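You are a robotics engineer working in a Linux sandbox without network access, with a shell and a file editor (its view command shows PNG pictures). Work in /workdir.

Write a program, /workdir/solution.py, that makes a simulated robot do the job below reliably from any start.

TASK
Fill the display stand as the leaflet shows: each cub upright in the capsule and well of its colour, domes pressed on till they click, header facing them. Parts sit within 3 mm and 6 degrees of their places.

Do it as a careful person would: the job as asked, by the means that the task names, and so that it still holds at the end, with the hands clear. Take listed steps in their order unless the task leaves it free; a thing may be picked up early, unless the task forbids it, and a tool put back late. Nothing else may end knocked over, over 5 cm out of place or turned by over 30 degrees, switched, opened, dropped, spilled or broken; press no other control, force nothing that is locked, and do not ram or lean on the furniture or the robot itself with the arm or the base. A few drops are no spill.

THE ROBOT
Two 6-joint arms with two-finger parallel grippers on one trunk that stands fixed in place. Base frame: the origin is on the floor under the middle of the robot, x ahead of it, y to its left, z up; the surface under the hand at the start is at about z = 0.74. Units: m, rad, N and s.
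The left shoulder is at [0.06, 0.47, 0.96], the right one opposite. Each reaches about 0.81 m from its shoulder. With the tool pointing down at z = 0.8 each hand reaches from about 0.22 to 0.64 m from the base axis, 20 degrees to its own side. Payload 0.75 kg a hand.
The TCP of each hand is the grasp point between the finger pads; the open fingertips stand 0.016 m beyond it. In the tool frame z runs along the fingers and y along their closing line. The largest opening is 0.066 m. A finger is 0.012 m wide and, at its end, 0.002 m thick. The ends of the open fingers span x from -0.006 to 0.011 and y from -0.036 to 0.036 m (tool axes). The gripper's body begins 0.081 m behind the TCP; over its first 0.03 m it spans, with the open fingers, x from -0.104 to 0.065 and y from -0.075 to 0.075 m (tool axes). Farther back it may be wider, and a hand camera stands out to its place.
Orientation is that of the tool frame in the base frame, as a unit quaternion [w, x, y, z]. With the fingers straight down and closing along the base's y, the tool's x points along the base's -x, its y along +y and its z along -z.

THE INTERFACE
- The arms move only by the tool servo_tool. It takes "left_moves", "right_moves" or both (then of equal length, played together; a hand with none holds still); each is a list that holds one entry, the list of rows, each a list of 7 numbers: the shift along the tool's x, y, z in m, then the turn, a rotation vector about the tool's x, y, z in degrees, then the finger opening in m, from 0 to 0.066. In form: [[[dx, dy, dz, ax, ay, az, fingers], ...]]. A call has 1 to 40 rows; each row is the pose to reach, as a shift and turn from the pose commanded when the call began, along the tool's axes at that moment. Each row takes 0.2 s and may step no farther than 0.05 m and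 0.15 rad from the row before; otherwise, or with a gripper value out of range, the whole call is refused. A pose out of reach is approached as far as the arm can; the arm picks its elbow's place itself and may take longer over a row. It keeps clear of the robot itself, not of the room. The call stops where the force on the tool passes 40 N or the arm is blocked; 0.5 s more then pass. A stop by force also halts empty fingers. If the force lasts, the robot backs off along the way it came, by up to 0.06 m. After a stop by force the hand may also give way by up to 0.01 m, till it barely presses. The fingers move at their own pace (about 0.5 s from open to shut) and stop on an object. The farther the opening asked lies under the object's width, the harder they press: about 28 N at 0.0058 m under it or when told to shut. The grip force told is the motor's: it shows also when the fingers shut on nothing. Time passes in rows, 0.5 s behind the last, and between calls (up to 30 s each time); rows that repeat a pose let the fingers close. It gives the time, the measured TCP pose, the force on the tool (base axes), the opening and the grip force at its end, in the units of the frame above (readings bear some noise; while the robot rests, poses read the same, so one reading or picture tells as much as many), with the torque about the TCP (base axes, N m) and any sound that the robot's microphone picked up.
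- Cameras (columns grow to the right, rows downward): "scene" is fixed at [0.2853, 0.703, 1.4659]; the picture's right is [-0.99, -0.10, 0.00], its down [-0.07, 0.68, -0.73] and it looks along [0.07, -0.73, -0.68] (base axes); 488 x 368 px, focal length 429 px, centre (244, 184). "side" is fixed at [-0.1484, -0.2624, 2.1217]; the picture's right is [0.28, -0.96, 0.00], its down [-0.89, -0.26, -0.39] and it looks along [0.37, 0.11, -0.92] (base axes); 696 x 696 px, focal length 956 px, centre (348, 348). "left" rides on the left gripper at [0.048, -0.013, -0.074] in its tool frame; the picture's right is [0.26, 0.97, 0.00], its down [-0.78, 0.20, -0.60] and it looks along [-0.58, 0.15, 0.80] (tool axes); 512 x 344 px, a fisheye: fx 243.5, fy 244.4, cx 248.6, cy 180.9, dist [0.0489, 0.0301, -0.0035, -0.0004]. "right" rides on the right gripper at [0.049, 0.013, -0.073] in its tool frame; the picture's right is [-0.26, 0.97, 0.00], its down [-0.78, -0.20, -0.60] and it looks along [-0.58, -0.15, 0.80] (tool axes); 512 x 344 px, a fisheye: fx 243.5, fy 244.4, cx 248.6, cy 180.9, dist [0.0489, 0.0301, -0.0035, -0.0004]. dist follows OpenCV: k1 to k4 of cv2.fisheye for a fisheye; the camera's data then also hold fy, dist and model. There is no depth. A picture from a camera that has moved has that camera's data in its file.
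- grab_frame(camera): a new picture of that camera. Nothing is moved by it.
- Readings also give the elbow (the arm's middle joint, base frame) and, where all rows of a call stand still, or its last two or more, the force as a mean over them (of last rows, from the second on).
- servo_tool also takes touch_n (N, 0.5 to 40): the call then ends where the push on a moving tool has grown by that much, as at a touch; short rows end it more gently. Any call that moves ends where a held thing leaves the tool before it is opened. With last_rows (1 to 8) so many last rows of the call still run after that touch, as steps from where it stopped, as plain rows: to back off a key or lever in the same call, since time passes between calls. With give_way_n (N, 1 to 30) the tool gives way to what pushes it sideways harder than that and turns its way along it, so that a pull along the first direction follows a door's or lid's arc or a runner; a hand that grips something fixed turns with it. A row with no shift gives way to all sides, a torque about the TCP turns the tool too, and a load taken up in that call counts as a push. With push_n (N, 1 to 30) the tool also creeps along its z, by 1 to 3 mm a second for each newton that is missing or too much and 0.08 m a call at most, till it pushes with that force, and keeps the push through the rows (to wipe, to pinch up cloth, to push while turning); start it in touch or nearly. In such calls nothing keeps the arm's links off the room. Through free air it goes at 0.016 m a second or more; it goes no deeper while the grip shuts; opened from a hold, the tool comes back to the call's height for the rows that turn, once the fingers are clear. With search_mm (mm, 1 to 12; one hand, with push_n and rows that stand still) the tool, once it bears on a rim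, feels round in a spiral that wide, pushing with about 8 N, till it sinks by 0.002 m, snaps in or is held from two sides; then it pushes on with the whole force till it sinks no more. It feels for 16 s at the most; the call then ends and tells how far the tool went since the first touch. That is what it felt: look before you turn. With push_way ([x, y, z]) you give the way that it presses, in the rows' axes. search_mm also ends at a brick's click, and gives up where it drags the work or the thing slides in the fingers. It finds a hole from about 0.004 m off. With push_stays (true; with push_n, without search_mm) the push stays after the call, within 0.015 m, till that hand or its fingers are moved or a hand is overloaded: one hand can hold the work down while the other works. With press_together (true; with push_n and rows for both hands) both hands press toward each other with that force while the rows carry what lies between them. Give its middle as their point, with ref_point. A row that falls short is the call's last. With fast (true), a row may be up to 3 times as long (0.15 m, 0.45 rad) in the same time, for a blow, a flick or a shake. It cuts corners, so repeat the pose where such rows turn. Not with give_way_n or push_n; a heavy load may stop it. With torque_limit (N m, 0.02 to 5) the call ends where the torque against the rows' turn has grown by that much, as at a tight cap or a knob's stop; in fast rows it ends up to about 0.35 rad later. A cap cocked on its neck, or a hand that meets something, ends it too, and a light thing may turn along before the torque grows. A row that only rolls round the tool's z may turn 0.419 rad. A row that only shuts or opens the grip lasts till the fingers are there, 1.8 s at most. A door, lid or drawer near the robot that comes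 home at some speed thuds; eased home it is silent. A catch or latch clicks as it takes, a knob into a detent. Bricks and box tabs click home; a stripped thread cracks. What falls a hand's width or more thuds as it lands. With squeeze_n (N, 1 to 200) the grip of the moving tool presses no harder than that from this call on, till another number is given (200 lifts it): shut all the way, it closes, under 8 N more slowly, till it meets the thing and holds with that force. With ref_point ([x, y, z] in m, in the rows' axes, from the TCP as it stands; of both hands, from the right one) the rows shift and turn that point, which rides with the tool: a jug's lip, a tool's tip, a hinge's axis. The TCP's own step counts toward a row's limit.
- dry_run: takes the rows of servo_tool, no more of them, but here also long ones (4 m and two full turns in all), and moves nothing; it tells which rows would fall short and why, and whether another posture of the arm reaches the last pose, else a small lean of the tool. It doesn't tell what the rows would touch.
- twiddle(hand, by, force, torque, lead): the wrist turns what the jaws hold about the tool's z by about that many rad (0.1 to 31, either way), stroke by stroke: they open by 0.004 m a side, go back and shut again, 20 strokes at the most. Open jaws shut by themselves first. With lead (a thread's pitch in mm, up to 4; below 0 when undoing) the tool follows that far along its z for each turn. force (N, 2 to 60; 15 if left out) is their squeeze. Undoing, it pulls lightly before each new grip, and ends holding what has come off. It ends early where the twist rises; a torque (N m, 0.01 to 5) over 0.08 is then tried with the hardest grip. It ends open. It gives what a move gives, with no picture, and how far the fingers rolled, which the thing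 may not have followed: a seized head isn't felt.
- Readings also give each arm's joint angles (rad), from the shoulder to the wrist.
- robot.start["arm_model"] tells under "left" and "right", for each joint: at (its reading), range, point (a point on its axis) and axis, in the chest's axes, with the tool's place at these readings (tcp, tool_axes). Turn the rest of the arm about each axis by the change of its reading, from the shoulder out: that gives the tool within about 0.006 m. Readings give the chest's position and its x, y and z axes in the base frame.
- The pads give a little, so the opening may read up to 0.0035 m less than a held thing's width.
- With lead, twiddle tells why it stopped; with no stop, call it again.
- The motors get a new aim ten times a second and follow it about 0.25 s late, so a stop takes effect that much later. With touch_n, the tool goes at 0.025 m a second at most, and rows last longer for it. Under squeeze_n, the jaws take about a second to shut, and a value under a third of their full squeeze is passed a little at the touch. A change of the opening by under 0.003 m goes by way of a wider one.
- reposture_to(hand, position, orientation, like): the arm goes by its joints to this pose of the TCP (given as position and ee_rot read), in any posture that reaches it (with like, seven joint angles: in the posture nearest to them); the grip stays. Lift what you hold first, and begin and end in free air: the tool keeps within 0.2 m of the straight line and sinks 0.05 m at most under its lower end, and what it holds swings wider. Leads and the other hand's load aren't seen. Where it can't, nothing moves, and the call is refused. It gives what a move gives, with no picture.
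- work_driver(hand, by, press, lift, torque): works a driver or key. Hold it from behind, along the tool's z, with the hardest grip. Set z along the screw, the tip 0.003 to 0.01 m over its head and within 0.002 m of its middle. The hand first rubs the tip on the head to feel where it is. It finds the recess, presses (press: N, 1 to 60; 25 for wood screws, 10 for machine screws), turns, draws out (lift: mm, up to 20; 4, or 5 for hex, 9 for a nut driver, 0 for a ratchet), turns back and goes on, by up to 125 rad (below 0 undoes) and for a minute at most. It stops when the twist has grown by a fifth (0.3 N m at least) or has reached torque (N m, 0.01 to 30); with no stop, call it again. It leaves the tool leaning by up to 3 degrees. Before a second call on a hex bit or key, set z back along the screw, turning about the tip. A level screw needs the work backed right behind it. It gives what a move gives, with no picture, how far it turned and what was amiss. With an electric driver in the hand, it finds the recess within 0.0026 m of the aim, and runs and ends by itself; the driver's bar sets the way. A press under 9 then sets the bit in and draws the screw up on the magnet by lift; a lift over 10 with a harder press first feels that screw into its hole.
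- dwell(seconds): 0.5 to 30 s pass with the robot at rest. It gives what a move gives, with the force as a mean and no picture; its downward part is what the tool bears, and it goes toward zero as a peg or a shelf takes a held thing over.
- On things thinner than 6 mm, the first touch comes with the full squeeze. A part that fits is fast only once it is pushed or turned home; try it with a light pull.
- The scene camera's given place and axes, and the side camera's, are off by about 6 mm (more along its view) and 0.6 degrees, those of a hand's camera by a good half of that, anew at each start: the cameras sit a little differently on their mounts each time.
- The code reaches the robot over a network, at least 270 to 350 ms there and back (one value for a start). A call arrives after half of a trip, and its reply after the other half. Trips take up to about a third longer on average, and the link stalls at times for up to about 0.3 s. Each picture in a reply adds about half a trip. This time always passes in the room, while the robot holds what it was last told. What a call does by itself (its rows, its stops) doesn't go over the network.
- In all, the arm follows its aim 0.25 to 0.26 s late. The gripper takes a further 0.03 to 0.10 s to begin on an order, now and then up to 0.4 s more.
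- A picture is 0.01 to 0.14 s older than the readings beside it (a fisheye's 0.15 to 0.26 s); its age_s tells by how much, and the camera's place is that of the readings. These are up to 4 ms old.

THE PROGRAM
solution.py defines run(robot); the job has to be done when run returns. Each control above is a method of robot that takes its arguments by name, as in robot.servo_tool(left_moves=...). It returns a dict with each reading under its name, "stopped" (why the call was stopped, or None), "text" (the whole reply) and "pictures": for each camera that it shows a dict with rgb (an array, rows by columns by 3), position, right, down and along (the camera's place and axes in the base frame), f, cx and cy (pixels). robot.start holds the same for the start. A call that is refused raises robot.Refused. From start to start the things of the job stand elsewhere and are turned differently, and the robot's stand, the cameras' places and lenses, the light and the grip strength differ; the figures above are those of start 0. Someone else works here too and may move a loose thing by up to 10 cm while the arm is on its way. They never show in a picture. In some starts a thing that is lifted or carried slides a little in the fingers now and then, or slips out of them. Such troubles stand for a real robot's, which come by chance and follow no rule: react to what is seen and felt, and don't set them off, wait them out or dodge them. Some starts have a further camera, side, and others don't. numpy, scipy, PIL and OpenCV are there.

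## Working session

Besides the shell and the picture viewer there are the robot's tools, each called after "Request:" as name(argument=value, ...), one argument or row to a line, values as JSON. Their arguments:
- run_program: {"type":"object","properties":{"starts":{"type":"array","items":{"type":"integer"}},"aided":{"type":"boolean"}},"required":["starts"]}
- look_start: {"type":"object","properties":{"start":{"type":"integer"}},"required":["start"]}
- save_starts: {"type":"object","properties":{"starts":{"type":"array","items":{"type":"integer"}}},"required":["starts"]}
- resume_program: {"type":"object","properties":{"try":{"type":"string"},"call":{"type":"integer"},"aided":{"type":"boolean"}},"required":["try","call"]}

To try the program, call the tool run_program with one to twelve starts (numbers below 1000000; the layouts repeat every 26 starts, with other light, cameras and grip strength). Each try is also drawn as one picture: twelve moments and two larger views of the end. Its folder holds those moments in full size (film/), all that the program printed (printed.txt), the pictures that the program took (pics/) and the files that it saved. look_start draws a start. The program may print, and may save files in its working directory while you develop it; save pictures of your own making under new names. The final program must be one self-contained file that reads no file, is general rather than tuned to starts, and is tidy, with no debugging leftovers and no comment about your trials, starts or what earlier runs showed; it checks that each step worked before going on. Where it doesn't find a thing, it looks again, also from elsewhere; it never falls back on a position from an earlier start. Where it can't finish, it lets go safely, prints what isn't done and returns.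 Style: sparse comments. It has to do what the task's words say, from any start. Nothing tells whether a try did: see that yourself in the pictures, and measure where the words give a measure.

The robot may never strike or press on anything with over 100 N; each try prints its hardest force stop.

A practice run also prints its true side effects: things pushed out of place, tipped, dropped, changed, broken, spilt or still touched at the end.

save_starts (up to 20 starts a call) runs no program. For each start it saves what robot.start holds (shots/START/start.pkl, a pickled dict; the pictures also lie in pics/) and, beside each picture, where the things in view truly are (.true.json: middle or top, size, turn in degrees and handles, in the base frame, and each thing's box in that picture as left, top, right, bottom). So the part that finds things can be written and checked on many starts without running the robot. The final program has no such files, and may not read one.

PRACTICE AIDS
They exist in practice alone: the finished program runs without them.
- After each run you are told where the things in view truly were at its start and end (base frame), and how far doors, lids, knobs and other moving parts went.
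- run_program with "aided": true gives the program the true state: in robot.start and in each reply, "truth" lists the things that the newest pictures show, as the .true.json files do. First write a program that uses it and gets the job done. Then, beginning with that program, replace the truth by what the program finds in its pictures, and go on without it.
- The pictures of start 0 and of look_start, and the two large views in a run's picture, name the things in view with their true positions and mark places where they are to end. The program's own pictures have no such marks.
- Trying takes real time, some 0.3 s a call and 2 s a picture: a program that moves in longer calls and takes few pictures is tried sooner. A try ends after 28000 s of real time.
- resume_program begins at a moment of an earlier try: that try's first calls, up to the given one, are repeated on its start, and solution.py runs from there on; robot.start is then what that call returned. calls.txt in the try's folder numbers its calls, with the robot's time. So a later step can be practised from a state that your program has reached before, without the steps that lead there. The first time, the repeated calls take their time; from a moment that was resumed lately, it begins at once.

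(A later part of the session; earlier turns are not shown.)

View /workdir/v/a.png

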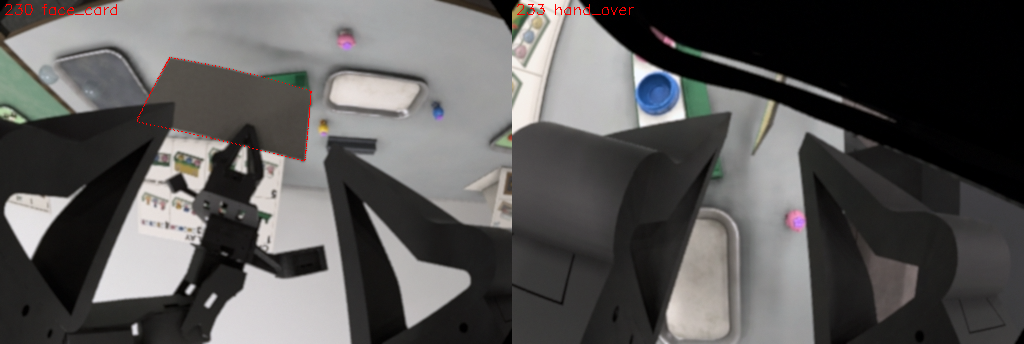

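```bash
cd /workdir && wc -l src/* && cat src/g_plan.py
```

```text
   111 src/a_geom.py
   264 src/b_arm.py
   121 src/c_view.py
   208 src/d_fit.py
   145 src/e_shapes.py
   144 src/f_find.py
   317 src/g_plan.py
   230 src/h_scene.py
   521 src/i_job.py
  2061 total


# ---------------------------------------------------------------- planning

TRUNK = np.array([(0, 0, 0, 0.175, 0.7, 0, 0, 0.83), (0, 0, 0, 0.16, 0.7, 0, 0, 0.92)]
                 + [(0.06, y, 0, 0, 0, radius, 0, top) for y in (-0.47, 0.47) for radius, top in ((0.1, 1.0), (0.06, 1.1))])
HOVER = 0.045
# The direction, in tool axes, in which a hand camera has the clearest view.
AIM = np.array([-0.35, 0, 0.94])
RELAY_COST, HOPELESS, IMPOSSIBLE = 3.0, 30.0, 250.0
BODY = 0.001 * np.array(
    [(x, y, -81) for x in (-28, 0, 28) for y in range(-75, 76, 25)]
    + [(x, y, -78) for x in (47, 65) for y in (-33, -11, 11, 33)]
    + [(x, y, z) for x, z in ((-55, -90), (-80, -87), (-104, -90), (-104, -130)) for y in (-36, -12, 12, 36)]
    + [(45 * x, 45 * y, z) for x, y, _ in around(8) for z in (-140, -200, -240)])
# Where a part is pinched: height, how far the fingertips reach below that, its width, and the opening for it.
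PINCH = {"insert": (0.0105, 0.003, 0.054, OPEN), "cup": (0.0165, 0.0045, 0.049, 0.064),
         "cub": (HEAD[2], 0.0055, 0.022, 0.04), "dome": (0.0045, 0.0025, 0.05, 0.064),
         "card": (0.082, 0.006, 0.003, 0.03)}


def fingers(opening):
    s = np.array([0, 0.06, 0.14, 0.25, 0.4, 0.6, 0.8, 1])[:, None, None]
    points = np.r_[((1 - s) * FINGER[0, :4] + s * FINGER[0, 4:]).reshape(-1, 3), FINGER[1, :6]]
    return np.r_[finger_points(points, opening, -1), finger_points(points, opening, 1)]


def in_blocks(points, blocks):
    """Each point in the frame of each block: along, across and height."""
    dx, dy = points[..., 0, None] - blocks[:, 0], points[..., 1, None] - blocks[:, 1]
    cos, sin = np.cos(blocks[:, 2]), np.sin(blocks[:, 2])
    return cos * dx + sin * dy, cos * dy - sin * dx, points[..., -1, None]


def room_beside(points, blocks):
    """How far each point lies outside each block, seen from above."""
    x, y, _ = in_blocks(points, blocks)
    x, y = np.abs(x) - blocks[:, 3], np.abs(y) - blocks[:, 4]
    return np.hypot(np.maximum(x, 0), np.maximum(y, 0)) + np.minimum(np.maximum(x, y), 0) - blocks[:, 5]


def crowding(hands, points, blocks, scale=0.003):
    """Grows as points of the hand come near blocks or the table. Points far from the fingertips need more room."""
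    if hands.ndim > 2 and len(hands) > 64:
        return np.concatenate([crowding(some, points, blocks, scale) for some in np.array_split(hands, len(hands) // 32)])
    margin = 0.08 * np.maximum(FINGER[0, 0, 2] - points[:, 2], 0)[:, None]
    points = apply(hands, points)
    near = norm(blocks[:, :2] - hands[..., :2, 3].reshape(-1, 1, 2), axis=-1).min(0)
    blocks = blocks[near < 0.24 + norm(blocks[:, 3:6], axis=1)]
    z = points[..., 2:]
    room = np.concatenate([np.maximum(room_beside(points, blocks) - margin, 3 * (z - margin - blocks[:, 7])),
                           3 * (z - margin - TABLE) + 0.004], -1).min(-2)
    return 5 * (np.exp(-np.maximum(room, -0.03) / scale) + 20 * np.maximum(-room, 0) / scale).sum(-1)


def straining(arm, hands):
    """Grows as joints near their limits, and near poses at which the arm has fallen short."""
    slack = arm.slack(hands)
    cost = np.where(slack < -1, HOPELESS * (1 - 0.07 * slack), 2 * np.exp(-1.12 * np.maximum(slack, -1)))
    for T in arm.failed:
        cost = cost + 8 * np.exp(-(((hands - T) * (3, 3, 3, 18)) ** 2).sum((-1, -2)))
    return cost


def hidden(points, eye, blocks):
    """Which points lie behind or inside blocks."""
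    facing = np.arctan2(eye[1] - blocks[:, 1], eye[0] - blocks[:, 0])
    blocks = np.c_[blocks[:, :2], np.where(blocks[:, 5] > 0, facing, blocks[:, 2]), blocks[:, 3:]]
    half = blocks[:, 3:5] + blocks[:, 5:6] * (0.8, 1)
    low, high = np.c_[-half, blocks[:, 6]], np.c_[half, blocks[:, 7]]
    start, end = (np.stack(np.broadcast_arrays(*in_blocks(p, blocks)), -1) for p in (points, eye[None]))
    a, b = (low - start) / (end - start + 1e-12), (high - start) / (end - start + 1e-12)
    enter, leave = np.minimum(a, b).max(-1), np.maximum(a, b).min(-1)
    return ((enter < leave) & (leave > 0.01) & (enter < 1)).any(-1)


@functools.lru_cache(None)
def holds(kind):
    """Hand poses in a part's frame, by way of holding and heading, as it is picked and once the fingers have squared it,
    and how awkward each is. A small part is best held under the camera, and a cub by its face and the back of its head."""
    height, depth = PINCH[kind][:2]
    long = kind in LONG
    headings = np.arange(0, 360, 180 if long else 10) * DEG
    leans = np.arange(-45, {"card": 76, "cub": 106}.get(kind, 61), 5 if long else 7.5) * DEG
    places = {"insert": (0, -0.015, 0.015), "card": np.arange(-0.09, 0.091, 0.015)}.get(kind, (0,))
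    skews = (0, -5, 5, -10, 10, -15, 15, -20, 20, -27, 27) if kind == "card" else (0,)
    best_lean, give = {"cub": (-24, 30), "dome": (-10, 40), "cup": (-5, 45), "insert": (-10, 35), "card": (0, 45)}[kind]
    picking, holding, awkward = [], [], []
    for lean, x, skew in itertools.product(leans, places, skews):
        side = np.sin(lean)
        beyond = (depth - 0.0049 * abs(side) + 0.003 * side ** 2) / max(np.cos(lean), 0.25 if long else 0.6)
        pad = np.array([0.0034 + 0.003 * side, 0, max(0.0164 - beyond, 0.006)])
        for hands, rot in ((picking, rx(skew * DEG) @ pointing(headings, lean)), (holding, pointing(headings, lean))):
            hands.append(pose((x, 0, height) - rot @ pad, rot))
        awkward.append(((lean / DEG - best_lean) / give) ** 2 + (x / (0.07 if kind == "card" else 0.015)) ** 2 + (skew / 5) ** 2)
    across = np.minimum((np.sin(headings) / 0.15) ** 2, 2.5) + 2.5 * np.minimum((np.sin(2 * headings) / 0.5) ** 2, 1)
    return np.array(picking), np.array(holding), np.array(awkward)[:, None] + across * (kind == "cub")


def squared(in_hand):
    """A flat-sided part's pose in the hand, once the fingers have squared it."""
    pad, normal = pose((0.003, 0, 0.013)), in_hand[:3, 1] * np.sign(in_hand[1, 1])
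    T = pad @ pose(rot=turn(np.arccos(min(normal[1], 1)) * unit(np.cross(normal, (0, 1, 0))))) @ inv(pad) @ in_hand
    return shifted(T, (0, -T[1, 3], 0))


def arm_blocks(arm):
    """Columns round an arm's hand and forearm."""
    T, q = arm.tcp, arm.motor
    wrist, elbow = T[:3, 3] - HAND * T[:3, 2], arm.shoulder + UPPER_ARM * (rz(q[0]) @ ry(q[1] + ELBOW_BEND))[:, 2]
    spots = [(apply(T, (-0.02, 0, -0.09)), 0.09)] + [(wrist + s * (elbow - wrist), 0.05) for s in (0, 0.3, 0.6)]
    return np.array([(x, y, 0, 0, 0, radius, z - radius, z + radius) for (x, y, z), radius in spots])


def varied(hands, costs):
    """Which hand poses are the cheapest, leaving out those that are alike."""
    chosen = []
    for i in np.argsort(costs)[:600]:
        if len(chosen) < 50 and all(norm(apart(hands[i], hands[j]) * (8, 8, 8, 1, 1, 1)) > 0.2 for j in chosen):
            chosen.append(i)
    return chosen


class Leg:
    """One pick and place by one arm."""

    def __init__(self, cost, arm, hold, goal):
        self.cost, self.arm, self.hold, self.goal = cost, arm, hold, goal


def cheapest(legs):
    return min(legs, key=lambda leg: leg.cost)


class Planner:
    def __init__(self, arms, scene):
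        self.arms, self.scene = arms, scene

    def blocks(self, thing=None, T=None):
        """Everything but a thing and, if it stands at T, the capsule that it is part of."""
        others = [other for other in self.scene.things if other.T is not None and other is not thing]
        if T is not None and thing.kind in CLOUDS:
            others = [other for other in others
                      if other.kind not in CLOUDS or norm((other.middle() - thing.middle(T))[:2]) > 0.02]
        return np.concatenate([TRUNK] + [other.blocks() for other in others])

    def efforts(self, thing, T, hands, blocks=None):
        """For each arm, the cost of standing and hovering at hand poses with a thing at T."""
        costs = np.array([np.maximum(straining(arm, hands), straining(arm, shifted(hands, 1.2 * HOVER * UP)))
                          + RELAY_COST * (arm.held not in (None, thing)) for arm in self.arms])
        costs += (hands[..., 2, 1] / 0.15) ** 2 * (thing.kind != "card")
        costs += HOPELESS * ((hands[..., 2, :3] @ BODY.T).min(-1) + hands[..., 2, 3] < TABLE + 0.004)
        worth = costs.min(0) < HOPELESS
        costs[:, ~worth] += 30 * HOPELESS
        if blocks is not None and worth.any():
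            costs[:, worth] += (crowding(hands[worth], fingers(PINCH[thing.kind][3]), blocks)
                                + crowding(hands[worth], BODY, np.r_[blocks, thing.blocks(T)]))
        return costs

    def ends(self, thing, T, blocks=None):
        hands, T = holds(thing.kind)[T is not thing.T], shifted(T, max(TABLE - thing.lowest(T), 0) * UP)
        return self.efforts(thing, T, T @ hands, blocks)

    def effort_at(self, arm, goal):
        """The cost of putting a thing down as it is held."""
        hands = goal[None] @ inv(arm.held.in_hand)
        return self.efforts(arm.held, goal, hands, self.blocks(arm.held))[self.arms.index(arm), 0]

    def best_leg(self, thing, pick, place, goal):
        hands, _, awkward = holds(thing.kind)
        free = thing.kind in ROUND
        total = pick + awkward + (place.min(-1, keepdims=True) if free else place)
        arm, way, heading = np.unravel_index(total.argmin(), total.shape)
        if free:
            goal = goal @ hands[way, place[arm, way].argmin()] @ inv(hands[way, heading])
        return Leg(total.min(), self.arms[arm], hands[way, heading], goal)

    def free_spots(self, thing):
        """Bare places on the table, with what each costs."""
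        spots = flat(0, 0)[None].repeat(27 * 61, 0)
        spots[:, :2, 3] = np.mgrid[0.25:0.515:0.01, -0.3:0.305:0.01].reshape(2, -1).T
        off_table = [(0, 0, 0, self.scene.edge + 0.015, 1, 0, 0, TABLE + 0.016)]
        blocks = np.concatenate([self.blocks(thing), off_table]
                                + [tray.footprint() for tray in self.scene.trays if tray.T is not None])
        room = room_beside(spots[:, :3, 3], blocks).min(1)
        chosen = []
        for k in np.argsort(-room):
            if room[k] > min(thing.reach, 0.027) + 0.02 and all(norm(spots[k] - spots[j]) > 0.035 for j in chosen):
                chosen.append(k)
        return spots[chosen], blocks

    def handover(self, card, k, gives, giving, place):
        """The best way for arm k, with one of some holds at their costs, to hand the card to the other arm.
        Returns the cost, which hold it is, the card's pose in the air and the other arm's hold."""
        _, takes, awkward = holds(card.kind)
        spots = np.array([flat(x, y, yaw * DEG, 0.83) for x in (0.3, 0.36, 0.42) for y in (-0.08, 0, 0.08)
                          for yaw in range(0, 360, 15)])
        cloud, sides = np.r_[fingers(PINCH[card.kind][3])[::2], BODY], []
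        for arm, hands, costs in ((self.arms[k], gives, giving), (self.arms[1 - k], takes, place[1 - k] + awkward)):
            hands, costs = hands.reshape(-1, 4, 4), np.ravel(costs)
            chosen = varied(hands, costs)
            in_air = [straining(arm, spots[:, None] @ hands[chosen] @ pose(-back * UP)) for back in (0, 0.05)]
            sides.append((chosen, costs[chosen] + np.mean(in_air, 0), apply(hands[chosen], cloud)))
        (given, giving, giver), (taken, taking, taker) = sides
        room = np.array([[cdist(a, b).min() for b in taker] for a in giver])
        total = giving[:, :, None] + taking[:, None] + 20 * np.exp(-(room - 0.02) / 0.012)
        total += crowding(spots, card.hull(), self.blocks(card), 0.012)[:, None, None]
        spot, i, j = np.unravel_index(total.argmin(), total.shape)
        return total.min(), given[i], spots[spot], takes.reshape(-1, 4, 4)[taken[j]]

    def passing(self, arm, goal):
        """Where an arm best holds out the card, and how the other best takes it: if it can, so as to mount it."""
        card = arm.held
        place = self.ends(card, goal, self.blocks(card))
        return self.handover(card, self.arms.index(arm), inv(card.in_hand), 0, np.minimum(place, place.min() + 15))[2:]

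    def relay(self, thing, pick, place, rest=np.eye(4)):
        """The best leg to a free spot, on which the thing rests in a given way, and from which it goes on."""
        (spots, taken), blocks = self.free_spots(thing), self.blocks(thing)

        def by_way_of(spot, blocks=None):
            there = self.ends(thing, spot @ rest, blocks)
            leg = self.best_leg(thing, pick, there, spot @ rest)
            leg.cost += RELAY_COST + self.best_leg(thing, there, place, spot).cost
            leg.cost += norm(spot[:3, 3] - thing.T[:3, 3]) + crowding(spot, thing.hull() + 0.004 * UP, taken, 0.004)
            return leg

        yaws = [0] if thing.kind in ROUND else range(0, 360, 20)
        spots = sorted((T for spot in spots for T in turned(spot, yaws)), key=lambda spot: by_way_of(spot).cost)
        return cheapest(by_way_of(spot, blocks) for spot in spots[:12] + spots[12:120:9])

    def next_leg(self, thing, goal):
        """The move that takes a thing to its goal or, where that is easier, to where it can get there from.
        A lying cub may have to be turned on the table before it can be stood up."""
        pick, place = (self.ends(thing, T, self.blocks(thing, T)) for T in (thing.T, goal))
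        legs = [self.best_leg(thing, pick, place, goal)]
        if legs[0].cost < RELAY_COST + pick.min() + place.min():
            return legs[0]
        if thing.kind == "card":
            picking, holding, awkward = holds(thing.kind)
            for k, arm in enumerate(self.arms):
                cost, way, spot, _ = self.handover(thing, k, holding, pick[k] + awkward, place)
                legs.append(Leg(RELAY_COST + cost, arm, picking.reshape(-1, 4, 4)[way], spot))
        else:
            legs.append(self.relay(thing, pick, place))
        if thing.kind == "cub" and tilt_of(thing.T) > 60 * DEG:
            standing = RELAY_COST + self.ends(thing, flat(0.45, 0.2), TRUNK).min((0, 2), keepdims=True)
            rest = inv(flat(*thing.middle()[:2])) @ thing.resting(thing.T[:3, :3], TABLE)
            legs.append(self.relay(thing, pick, standing, rest))
        return cheapest(legs)

    def push_for(self, thing, leg):
        """The shift that a long part needs away from the trunk, as far as there is room, for a hand to fit over it."""
        away = unit(thing.T[:3, 1] * (1, 1, 0)) * np.sign(thing.T[0, 1])
        lack = TRUNK[0, 3] + 0.008 - apply(leg.arm.as_read(thing.T @ leg.hold), BODY)[:, 0].min()
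        blocks = self.blocks(thing)[len(TRUNK):]
        for shift in np.arange(lack, 0.011, -0.002):
            if room_beside(apply(shifted(thing.T, shift * away), thing.hull()), blocks).min() > 0.01:
                return shift * away
        return None

    def spot_for(self, arm):
        """A free place on the table for the thing as it is held."""
        thing = arm.held
        spots, taken = self.free_spots(thing)
        goals = np.concatenate([turned(spot, range(0, 360, 20)) for spot in spots[:25]])
        hands = goals @ inv(thing.in_hand)
        cost = self.efforts(thing, goals[0], hands)[self.arms.index(arm)]
        cost += crowding(hands, self.outline(arm), taken) + norm(hands[:, :3, 3] - arm.tcp[:3, 3], axis=1)
        return goals[cost.argmin()]

    def nearness(self, arm, hands):
        """Grows as the hand, or what it holds, comes near anything at poses in free air."""
        return crowding(hands, self.outline(arm), self.obstacles(arm), 0.012)

    def parking(self, arm):
        """Where a hand waits beside the work, with what it holds upright."""
        if not arm.held:
            return pose((0.26, 0.5 * arm.sign, 1.03), pointing(0.0))
        spots = np.array([flat(x, 0.5 * arm.sign, yaw * DEG, 0.93) for x in (0.28, 0.34, 0.4) for yaw in range(0, 360, 15)])
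        hands = spots @ inv(arm.held.in_hand)
        return hands[np.argmin(straining(arm, hands) + self.nearness(arm, hands) + 5 * spots[:, 0, 3]
                               + 0.1 * np.abs(arm.ik(hands)[:, 5] - arm.motor[5]))]

    def vantage(self, arm, point, distance, dislike):
        """A pose from which the hand's camera looks at a point. dislike prices the directions of view."""
        leans, headings = np.meshgrid(np.arange(-20, 56, 7.5) * DEG, np.arange(0, 360, 10) * DEG)
        rot = pointing(headings.ravel(), leans.ravel())
        aims = rot @ AIM
        hands = pose(point - distance * aims - rot @ arm.mount[:3, 3], rot)
        cost = straining(arm, hands) + self.nearness(arm, hands) + dislike(aims) + (arm.ik(hands)[:, 5] / 2.5) ** 2
        return hands[cost.argmin()], cost.min()

    def obstacles(self, arm):
        return np.r_[self.blocks(arm.held), arm_blocks(arm.other)]

    def outline(self, arm, opening=0):
        """Points on the hand and on what it holds."""
        points = np.r_[fingers(max(opening, arm.gap)), BODY]
        return np.r_[points, apply(arm.held.in_hand, arm.held.hull())] if arm.held else points

    def route(self, arm, goal, opening):
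        """Poses that lead to a goal by the lowest path that keeps well clear of everything."""
        points, blocks = self.outline(arm, opening), self.obstacles(arm)
        ends, paths = np.array([arm.polar(arm.tcp), arm.polar(goal)]), []
        for rise, back, lean in itertools.product((0, 0.02, 0.04, 0.07, 0.1, 0.14, 0.19), (0, 0.05, 0.12), (1, 0.2)):
            over = ends.copy()
            over[:, 2] = np.maximum(ends[:, 2], ends[:, 2].min() + rise)
            over[:, 0] = np.minimum(over[:, 0], np.sqrt(0.575 ** 2 - (over[:, 2] + HAND * np.cos(over[:, 4])
                                                                      - arm.shoulder[2]) ** 2))
            over[:, 0] = np.where(over[:, 2] > ends[:, 2], over[:, 0], ends[:, 0])
            inner = np.c_[np.minimum(over[:, 0], over[:, 0].max() - back), over[:, 1:4], lean * over[:, 4:]]
            stations = [ends[0], over[0], inner[0], inner[1], over[1], ends[1]]
            poses = arm.sweep(stations, 0.02)
            cost = crowding(poses, points, blocks, 0.012).mean() + 0.3 * straining(arm, poses).mean()
            paths.append((cost + 4 * rise + 3 * back - 0.5 * lean, stations))
        return arm.sweep(min(paths, key=lambda path: path[0])[1])
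```

```bash
cd /workdir && cat src/i_job.py
```

```text
# ---------------------------------------------------------------- the job

# Hand poses for looking over the table, mirrored for the right arm: x, y, z, heading and lean in degrees.
SURVEY = [(0.26, 0.50, 1.03, 0, 0), (0.40, 0.48, 1.05, 10, 5), (0.54, 0.40, 1.07, -20, 20), (0.46, 0.30, 1.04, -95, 10),
          (0.44, 0.10, 1.07, -15, 20), (0.36, 0.12, 1.04, -130, 0), (0.24, 0.08, 1.0, 0, 0), (0.28, 0.22, 1.0, -60, 20),
          (0.30, 0.10, 1.02, 45, 0)]
# The least and the most that the fingers read when they hold a part.
GAPS = {"insert": (0.048, 0.057), "cup": (0.04, 0.052), "cub": (0.014, 0.029), "dome": (0.042, 0.053), "card": (0.0006, 0.012)}
# How far a mounted part may be measured from its place: mm sideways and in height, degrees of tilt and of turn.
# A cub's turn is set right once its capsule is closed, and the dome is then judged by the cub inside.
ALLOWED = {"insert": (1.8, 2.5, 3, 1.2), "cup": (2, 2.5, 4, 360), "cub": (2.5, 7, 7, 14), "dome": (3, 7, 7, 4),
           "card": (7, 5, 8, 3)}
# The height over its seat at which a part is lined up, and within how many degrees of tilt and of turn.
LINE_UP = {"insert": (0.012, 1.5, 0.6), "cup": (0.013, 3, 360), "cub": (0.009, 2.5, 2), "dome": (0.015, 2.5, 360),
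           "card": (0.038, 1.2, 0.6)}
# How many mm a lowered part may be beside and above its seat when it is let go. The card need only be in its slots.
LET_GO = {"insert": (2, 3), "cup": (3, 4), "cub": (1.7, 4.5), "dome": (3.5, 7), "card": (3.5, 26.5)}
MOST_SURVEYS = 12
# Squeeze in N. A cub would spring from fingers that press hard, or that open while they press.
FIRM, GENTLE, LOOSE = 200, 8, 1.5


class Job:
    def __init__(self, robot):
        self.robot, self.scene, self.observer, self.surveys = robot, Scene(), None, 0
        self.arms = [Arm(robot, side) for side in ("left", "right")]
        self.planner = Planner(self.arms, self.scene)
        for arm, other in itertools.permutations(self.arms):
            arm.other = other
            view = View(robot.start["pictures"][arm.side], arm)
            find_mount(arm, [view])
            arm.white = view.white

    def look(self, arm):
        return View(self.robot.grab_frame(camera=arm.side)["pictures"][arm.side], arm, arm.white)

    def carrier(self, thing):
        return next((arm for arm in self.arms if arm.held is thing), None)

    def gripping(self, arm):
        return arm.held and GAPS[arm.held.kind][0] < arm.gap < GAPS[arm.held.kind][1]

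    def check_grip(self, arm):
        if arm.held and not self.gripping(arm):
            raise Trouble(f"the {arm.held} is not in the {arm.side} hand")

    def travel(self, arm, goal, opening=OPEN):
        opening = 0 if arm.held else opening
        for _ in range(3):
            arrived = arm.follow(self.planner.route(arm, goal, opening), opening)
            if not arrived:
                arm.grip(None)
            self.check_grip(arm)
            if arrived or norm(arm.miss(goal)[0]) < 0.01:
                return
            arm.nudge(0.02 * UP)
        arm.failed.append(goal)
        raise Trouble(f"the {arm.side} arm was stopped on its way")

    def rise(self, arm, height=HOVER):
        start = arm.tcp
        arm.steer(shifted(start, 0.014 * UP))
        arm.steer(shifted(start, height * UP), turning=True)
        self.check_grip(arm)

    def park(self, arm):
        goal = self.planner.parking(arm)
        if norm(arm.tcp[:3, 3] - goal[:3, 3]) > 0.06:
            self.travel(arm, goal)

    def survey(self):
        """Pictures of the whole table, each time from other places. The fixed camera sees behind the card."""
        if self.surveys == MOST_SURVEYS:
            raise Trouble("looking over the table again would not help")
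        views, changes = [], NOISE[9 * self.surveys:] * (self.surveys > 0)
        self.surveys += 1
        for arm in self.arms:
            self.park(arm)
        for arm in self.arms:
            for (x, y, z, heading, lean), change in zip(SURVEY, changes):
                x, y = max(x + 0.015 * change[0], 0.3 if arm.held else 0.22), y + 0.04 * change[1]
                hand = pose((x, y * arm.sign, z), pointing((heading + 20 * change[2]) * arm.sign * DEG, lean * DEG))
                if not arm.held or self.planner.nearness(arm, hand) < 2:
                    self.travel(arm, hand)
                    views.append(self.look(arm))
            self.park(arm)
        return views + [View(self.robot.grab_frame(camera="scene")["pictures"]["scene"])]

    def explore(self):
        scene, views = self.scene, []
        for _ in range(3):
            views += self.survey()
            scene.find(views, [scene.stand, scene.insert])
            calibrate(self.arms, views, [thing for thing in (scene.stand, scene.insert) if thing.T is not None])
            scene.edge = Chart(views).near_edge()
            scene.find(views, [thing for thing in scene.things if thing.T is None])
            if all(thing.T is not None for thing in (scene.stand, *scene.parts)):
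                return
        if scene.stand.T is None:
            raise Trouble("the stand was not found")

    def look_around(self, point, arms):
        """Pictures of a place from three sides."""
        arm = min(arms, key=lambda arm: norm(arm.shoulder - point))
        self.park(arm.other)
        views, seen_along = [], [-UP]
        for _ in range(3):
            hand, _ = self.planner.vantage(arm, point, 0.3, lambda aims: sum(
                3 * np.exp(-(norm(aims - aim, axis=1) / 0.4) ** 2) for aim in seen_along[1:]) + 3 * (1 + aims[:, 2]))
            self.travel(arm, hand)
            views.append(self.look(arm))
            seen_along.append(hand[:3, :3] @ AIM)
        return views

    def take_stock(self):
        """Finds everything that lies loose anew."""
        loose = [thing for thing in self.scene.things if not thing.mounted and not self.carrier(thing)]
        self.scene.find(self.survey(), loose)

    def search_for(self, thing):
        """Looks for a thing round its last place, then at its seat if it was lost there, then all over the table."""
        scene, seat = self.scene, self.scene.goal_of(thing)
        if thing.T is not None:
            point = np.r_[thing.middle()[:2], TABLE]
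            views = self.look_around(point, self.arms)
            scene.find(views, [thing], point)
            if thing.T is None and not thing.absent and norm(point[:2] - seat[:2, 3]) < 0.05:
                thing.T = seat
                if not any(scene.see_loose(thing, view) for view in views):
                    thing.T = None
        for absent in (thing.absent, thing.absent, []):
            if thing.T is None:
                thing.absent = absent
                self.take_stock()
        if thing.T is None:
            raise Trouble(f"the {thing} was not found")

    def find_display(self, arm):
        """Looks for the stand round its last place."""
        scene = self.scene
        last, probe = scene.stand.T, Thing("insert" if scene.insert.mounted else "stand")
        chart = Chart(self.look_around(last[:3, 3], [arm]))
        _, T = chart.match(probe, norm(CELLS - last[:2, 3], axis=-1) < 0.13)
        poses = [T @ pose((0, 0.0112, 0))] if scene.insert.mounted else turned(T, (0, 180))
        scene.move_display(max(poses, key=lambda T: sum(sight(view, stand_edges, T)[1] for view in chart.views)))
        if sum(scene.see_display(view, 20) for view in chart.views) < 2:
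            scene.move_display(last)
            raise Trouble("the stand was not found")

    def look_across(self, arm, point, T, distances):
        """Takes a hand to where its camera looks at the long side of something that stands at T, its front if it can."""
        def dislike(aims):
            return 6 * (aims @ T[:3, 0]) ** 2 + (aims @ T[:3, 1] < 0) + ((aims[:, 2] + 0.64) / 0.2) ** 2

        choices = [self.planner.vantage(arm, point, distance, dislike) for distance in distances]
        self.travel(arm, choices[np.argmin([cost + k for k, (_, cost) in enumerate(choices)])][0])

    def face_card(self, arm):
        card = self.scene.card
        self.look_across(arm, card.middle(), card.T, (0.24, 0.3, 0.36))
        view = self.look(arm)
        if self.carrier(card):
            self.scene.see_held(self.carrier(card), view)
        return self.scene.see_card(view)

    def push(self, arm, thing, shift):
        """Shifts the insert by its long side with the open fingers."""
        way, planned = unit(shift), thing.T
        hand = pose(planned[:3, 3] - (INSERT[1] + 0.011) * way + 0.019 * UP, pointing(np.arctan2(way[1], way[0]), -31 * DEG))
        self.travel(arm, shifted(hand, HOVER * UP))
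        if not self.scene.see_loose(thing, self.look(arm)):
            self.search_for(thing)
        elif norm((thing.T - planned)[:3, 3]) < 0.015:
            hand = shifted(hand, (thing.T - planned)[:3, 3])
            arm.steer(shifted(hand, 0.016 * UP), turning=True)
            arm.descend(hand)
            arm.steer(shifted(hand, shift + 0.006 * way))
            self.rise(arm)
            thing.T = shifted(thing.T, shift)

    def plan(self, thing):
        """The next leg for a thing. If the card stands in its way, that is picked up first."""
        card, goal = self.scene.card, self.scene.goal_of(thing)
        leg = self.planner.next_leg(thing, goal)
        if leg.cost > 4 * HOPELESS and thing is not card and card.T is not None and not self.carrier(card):
            if room_beside(thing.middle(), card.blocks()) < 0.16:
                self.pick(card, self.approach(card))
                self.park(self.carrier(card))
                leg = self.planner.next_leg(thing, goal)
        return leg

    def approach(self, thing):
        """Plans a leg and hovers over the thing until the picture bears the plan out, closely at the edge of reach."""
        missed = 0
        for closely in (0.002, 0.004, 0.008, 0.018, 0.018):
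            if thing.T is None:
                self.search_for(thing)
            leg = self.plan(thing)
            arm, planned = leg.arm, thing.T
            if arm.held:
                self.hand_over(arm)
            self.park(arm.other)
            shift = self.planner.push_for(thing, leg) if thing.kind == "insert" else None
            if shift is not None:
                self.push(arm, thing, shift)
                continue
            if leg.cost > IMPOSSIBLE:
                raise Trouble(f"no hand can get at the {thing}")
            seen = thing.kind != "card" or self.face_card(arm)
            if seen:
                self.travel(arm, shifted(thing.T @ leg.hold, HOVER * UP), PINCH[thing.kind][3])
                seen = thing.kind == "card" or self.scene.see_loose(thing, self.look(arm))
            if not seen:
                thing.absent += [thing.middle()] * (missed > 0)
                missed += 1
                self.search_for(thing)
                continue
            strained = arm.slack(shifted(thing.T @ leg.hold, HOVER * UP)) < -1
            if norm(apart(thing.T, planned) * (1, 1, 1, 0.1, 0.1, 0.1)) < (closely if strained else 0.018):
                return leg
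        raise Trouble(f"the {thing} could not be made out")

    def take(self, arm, thing):
        arm.grip(0, squeeze_n=GENTLE if thing.kind == "cub" else FIRM)
        thing.in_hand, thing.mounted, thing.absent, arm.held = inv(arm.tcp) @ thing.T, False, [], thing
        if thing.kind in LONG:
            thing.in_hand = squared(thing.in_hand)
            thing.T = arm.tcp @ thing.in_hand

    def pick(self, thing, leg):
        arm, scene = leg.arm, self.scene
        arm.steer(shifted(thing.T @ leg.hold, 0.014 * UP), turning=True)
        view = self.look(arm)
        if thing.kind != "card" and not scene.see_loose(thing, view, True):
            raise Trouble(f"the {thing} went out of sight")
        if arm.descend(thing.T @ leg.hold) > 0.009:
            self.rise(arm)
            raise Trouble(f"the fingers met something over the {thing}")
        foot = thing.T[:3, 3]
        self.take(arm, thing)
        self.check_grip(arm)
        if thing.kind == "card":
            # Pinched askew, the card swings square to the fingers and would push its holder along.
            arm.steer(shifted(arm.tcp, (foot - thing.T[:3, 3]) * (1, 1, 0) + 0.006 * UP))
        self.rise(arm)
        view = self.look(arm)
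        if thing.kind != "card":
            scene.see_held(arm, view)

    def hand_over(self, giver):
        """Passes the card to the other hand in the air."""
        taker, card = giver.other, giver.held
        for _ in range(3):
            self.park(taker)
            spot, hold = self.planner.passing(giver, self.scene.goal_of(card))
            self.travel(giver, spot @ inv(card.in_hand))
            if not self.face_card(taker):
                raise Trouble("the card could not be made out")
            if tilt_of(card.T) < 6 * DEG:
                break
        hand, given = card.T @ hold, card.in_hand
        self.travel(taker, hand @ pose(-0.06 * UP), PINCH["card"][3])
        taker.steer(hand @ pose(-0.02 * UP), turning=True)
        self.look(taker)
        taker.steer(hand)
        self.take(taker, card)
        leaving = giver if self.gripping(taker) else taker
        leaving.held, card.in_hand = None, card.in_hand if leaving is giver else given
        leaving.grip(PINCH["card"][3])
        leaving.steer(leaving.tcp @ pose(-0.06 * UP))
        self.park(leaving)
        if leaving is taker:
            raise Trouble(f"the {taker.side} hand missed the card")

    def release(self, arm, cramped=False):
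        """Lets go and lifts the hand. Inside a cup's lip, the fingers may open only a little."""
        thing, arm.held = arm.held, None
        if thing.kind == "cub":
            arm.grip(0, squeeze_n=LOOSE)
        if cramped:
            arm.grip(max(arm.gap + 0.0032, 0.0255))
            arm.steer(shifted(arm.tcp, 0.009 * UP))
        arm.grip(PINCH[thing.kind][3])
        self.rise(arm, HOVER - 0.009 * cramped)

    def set_down(self, arm, goal):
        """Puts the held thing on the table."""
        self.park(arm.other)
        self.travel(arm, shifted(goal @ inv(arm.held.in_hand), HOVER * UP))
        self.scene.see_held(arm, self.look(arm))
        arm.steer(shifted(goal @ inv(arm.held.in_hand), 0.012 * UP), turning=True)
        if arm.descend(shifted(goal @ inv(arm.held.in_hand), -0.005 * UP), 1) > 0.018:
            arm.bumped = True
            raise Trouble(f"the {arm.held} met something over the table")
        self.check_grip(arm)
        self.release(arm)

    def see_both(self, arm, doubt=2.5):
        """Measures the held part and the display. False if the display isn't there.
        The insert hides most of the display from its own hand's camera, and that camera sees the card edge on."""
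        thing, scene = arm.held, self.scene
        self.check_grip(arm)
        own = self.look(arm)
        if thing is not scene.card:
            scene.see_held(arm, own)
        if not self.observer:
            return scene.see_display(own, doubt, thing)
        across = self.look(self.observer)
        if thing is scene.insert:
            scene.register(across, [thing])
        if (thing is scene.insert or doubt > 5) and not scene.see_display(across, doubt):
            return False
        scene.see_display(own, max(doubt, 4), thing)
        if thing is scene.card:
            if not scene.register(across, scene.display):
                return False
            if not scene.see_held(arm, across):
                raise Trouble("the card could not be made out in the hand")
        if scene.see_against_display(thing, [own, across], prior((4, 0.7, 4), (0.7, 2, 0.7), arm.tcp[:3, :3])):
            thing.in_hand = inv(arm.tcp) @ thing.T
        return True

    def holding(self, arm, place, height):
        """The hand's pose that holds its part at a height over a place on the stand."""
        return shifted(self.scene.stand.T @ place @ inv(arm.held.in_hand), height * UP)

    def bring_over(self, arm, place):
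        """Carries the held part over its place. The other hand's camera watches a long part."""
        thing, stand = arm.held, self.scene.stand
        self.observer = arm.other if thing.kind in LONG else None
        for found_anew in (False, True):
            self.park(arm.other)
            self.travel(arm, self.holding(arm, place, 0.08 if self.observer else HOVER))
            if self.observer:
                self.look_across(self.observer, stand.T[:3, 3] + thing.height / 2 * UP, stand.T, (0.3, 0.36, 0.42))
            if self.see_both(arm, 12) and (found_anew or self.scene.ends_fit(self.look(self.observer or arm))):
                return
            self.find_display(self.observer or arm)
        raise Trouble("the stand could not be made out")

    def line_up(self, arm, place):
        """Steers the held part by sight until it is square over its place."""
        height, most_tilt, most_turn = LINE_UP[arm.held.kind]
        for leeway in (1, 1, 1.3, 1.6, 2, 2):
            arm.glide(self.holding(arm, place, height), 3)
            if not self.see_both(arm):
                raise Trouble("the stand went out of sight")
            shift, rotation = arm.miss(self.holding(arm, place, height))
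            if max(norm(shift[:2]) / 0.001, norm(rotation[:2]) / DEG / most_tilt, abs(rotation[2]) / DEG / most_turn) < leeway:
                return

    def lower(self, arm, place):
        """Lowers the held part into its place. False if it sticks.
        Where one end of a long part is held up, it tries once more towards the other end."""
        thing = arm.held
        ends, (most_beside, most_above) = np.outer((-1, 1), (thing.sizes[0, 2], 0, 0)), LET_GO[thing.kind]
        height = 0.02 if thing.kind == "card" else -0.003
        arm.sink(self.holding(arm, place, height))
        for again in (thing.kind in LONG, False):
            self.see_both(arm)
            off = 1000 * (apply(inv(self.scene.stand.T @ place) @ thing.T, ends) - ends)
            if norm(off[:, :2], axis=1).max() < most_beside and off[:, 2].max() < most_above:
                return thing.kind != "card" or self.slide_home(arm)
            if not again:
                return False
            aside = np.clip(0.0004 * (off[0, 2] - off[1, 2]), -0.002, 0.002)
            arm.descend(self.holding(arm, place @ pose((aside, 0, 0)), height), 1)

    def slide_home(self, arm):
        """Pushed, the card would wedge. Between eased fingers it slides down its slots; if not, it is gripped again."""
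        card = arm.held
        arm.grip(0.008)
        error = self.check(card, arm)
        note("slid", error)
        if error is None or error[1] < ALLOWED["card"][1]:
            return True
        self.take(arm, card)
        return False

    def put_in(self, arm, goal):
        """Lines the held part up over its seat, lowers it and lets go."""
        thing, place, clicks = arm.held, inv(self.scene.stand.T) @ goal, arm.clicks
        height = LINE_UP[thing.kind][0]
        self.bring_over(arm, place)
        arm.glide(self.holding(arm, place, height + 0.012))
        self.see_both(arm, 4)
        for _ in range(4):
            self.line_up(arm, place)
            sag = arm.sag
            if self.lower(arm, place) or arm.clicks > clicks:
                break
            arm.steer(shifted(arm.tcp, (self.holding(arm, place, height) - arm.tcp)[2, 3] * UP))
        else:
            raise Trouble(f"the {thing} would not go into its seat")
        if thing.kind == "dome":
            for _ in range(6):
                if arm.clicks == clicks and not thing.clicked:
                    arm.bear_down(5)
            arm.unload(sag)
            thing.clicked |= arm.clicks > clicks
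            self.turn_capsule(arm)
        self.release(arm, thing.kind == "cub")

    def check(self, thing, arm):
        """Looks at a seated part, or through a dome at its cub, and returns how far that is off its place."""
        scene, views = self.scene, [self.look(camera) for camera in (arm, self.observer) if camera]
        scene.see_display(views[0], 3, thing)
        if thing.kind != "dome":
            thing.mounted = thing.kind == "cup"
            return scene.error_of(thing, views)
        cub = scene.cubs[COLOURS.index(thing.colour)]
        error, cub.T = scene.error_of(cub, views), scene.goal_of(cub)
        return error

    def turn_capsule(self, arm):
        """The click may jolt the cub round. Turns the closed capsule in its well until the cub faces the front."""
        dome = arm.held
        for _ in range(3 * dome.clicked):
            error = self.check(dome, arm)
            note("capsule", dome, error)
            if error is None or abs(error[3]) < 1.5:
                return
            goal = turned(dome.T, -np.clip(error[3], -20, 20)) @ inv(dome.in_hand)
            arm.steer(shifted(goal, 0.0015 * UP), turning=True)
            arm.descend(goal)

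    def in_place(self, thing, arm):
        error = self.check(thing, arm)
        note("placed", thing, error if error is not None else np.zeros(1))
        thing.mounted = error is not None and all(abs(error) < ALLOWED[thing.kind])
        thing.mounted &= thing.clicked or thing.kind != "dome"
        if thing.mounted or error is None:
            thing.T = self.scene.goal_of(thing)
        return thing.mounted

    def recover(self):
        """After trouble, sets down what a hand still holds and lifts the hands clear. After a bump, looks round."""
        for arm in self.arms:
            thing = arm.held
            if thing and not self.gripping(arm):
                arm.held = None
                self.rise(arm)
                self.search_for(thing)
            elif thing:
                self.rise(arm, 0.02)
        if any(arm.bumped for arm in self.arms):
            self.take_stock()
        for arm in self.arms:
            arm.bumped = False
            if arm.held and arm.held.kind != "card":
                self.set_down(arm, self.planner.spot_for(arm))

    def fetch_card(self):
        """Gets the card into a hand that can mount it and returns that arm."""
        card, planner = self.scene.card, self.planner
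        if not self.carrier(card):
            self.pick(card, self.approach(card))
        goal = self.scene.goal_of(card)
        enough = planner.ends(card, goal, planner.blocks(card)).min() + 10
        for _ in range(3):
            if planner.effort_at(self.carrier(card), goal) < enough:
                return self.carrier(card)
            self.hand_over(self.carrier(card))
        raise Trouble("no hand can bring the card to its slot")

    def fetch(self, thing):
        """Gets a part into a hand that can mount it and returns that arm and the goal, or moves the part nearer."""
        if thing is self.scene.card:
            return self.fetch_card(), self.scene.goal_of(thing)
        leg = self.approach(thing)
        self.pick(thing, leg)
        if norm(leg.goal[:3, 3] - self.scene.goal_of(thing)[:3, 3]) < 1e-6:
            return leg.arm, leg.goal
        self.set_down(leg.arm, leg.goal)
        return None, None

    def mount(self, thing):
        """Brings a part to its place, by way of the table where need be, and tries again after trouble."""
        for _ in range(8):
            try:
                self.recover()
                arm, goal = self.fetch(thing)
                if arm:
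                    self.put_in(arm, goal)
                    if self.in_place(thing, arm):
                        return
                    print(f"the {thing} does not sit right")
            except Trouble as trouble:
                print(trouble)
                if thing.T is None:
                    break
        raise Trouble(f"the {thing} could not be put in place")

    def finish(self):
        """Empties the hands and takes them clear of the work."""
        self.recover()
        for arm in sorted(self.arms, key=lambda arm: arm is not self.observer):
            if arm.held:
                slot = shifted(self.scene.holder.T, 0.006 * UP)
                self.set_down(arm, slot if self.planner.effort_at(arm, slot) < HOPELESS else self.planner.spot_for(arm))
            self.park(arm)


def run(robot):
    job = Job(robot)
    try:
        job.explore()
        for part in job.scene.parts:
            job.mount(part)
    except (Trouble, robot.Refused) as trouble:
        print(trouble)
    for _ in range(3):
        try:
            job.finish()
            break
        except (Trouble, robot.Refused) as trouble:
            print(trouble)
    missing = [str(part) for part in job.scene.parts if not part.mounted]
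    print("not done: " + ", ".join(missing) if missing else "done")
```

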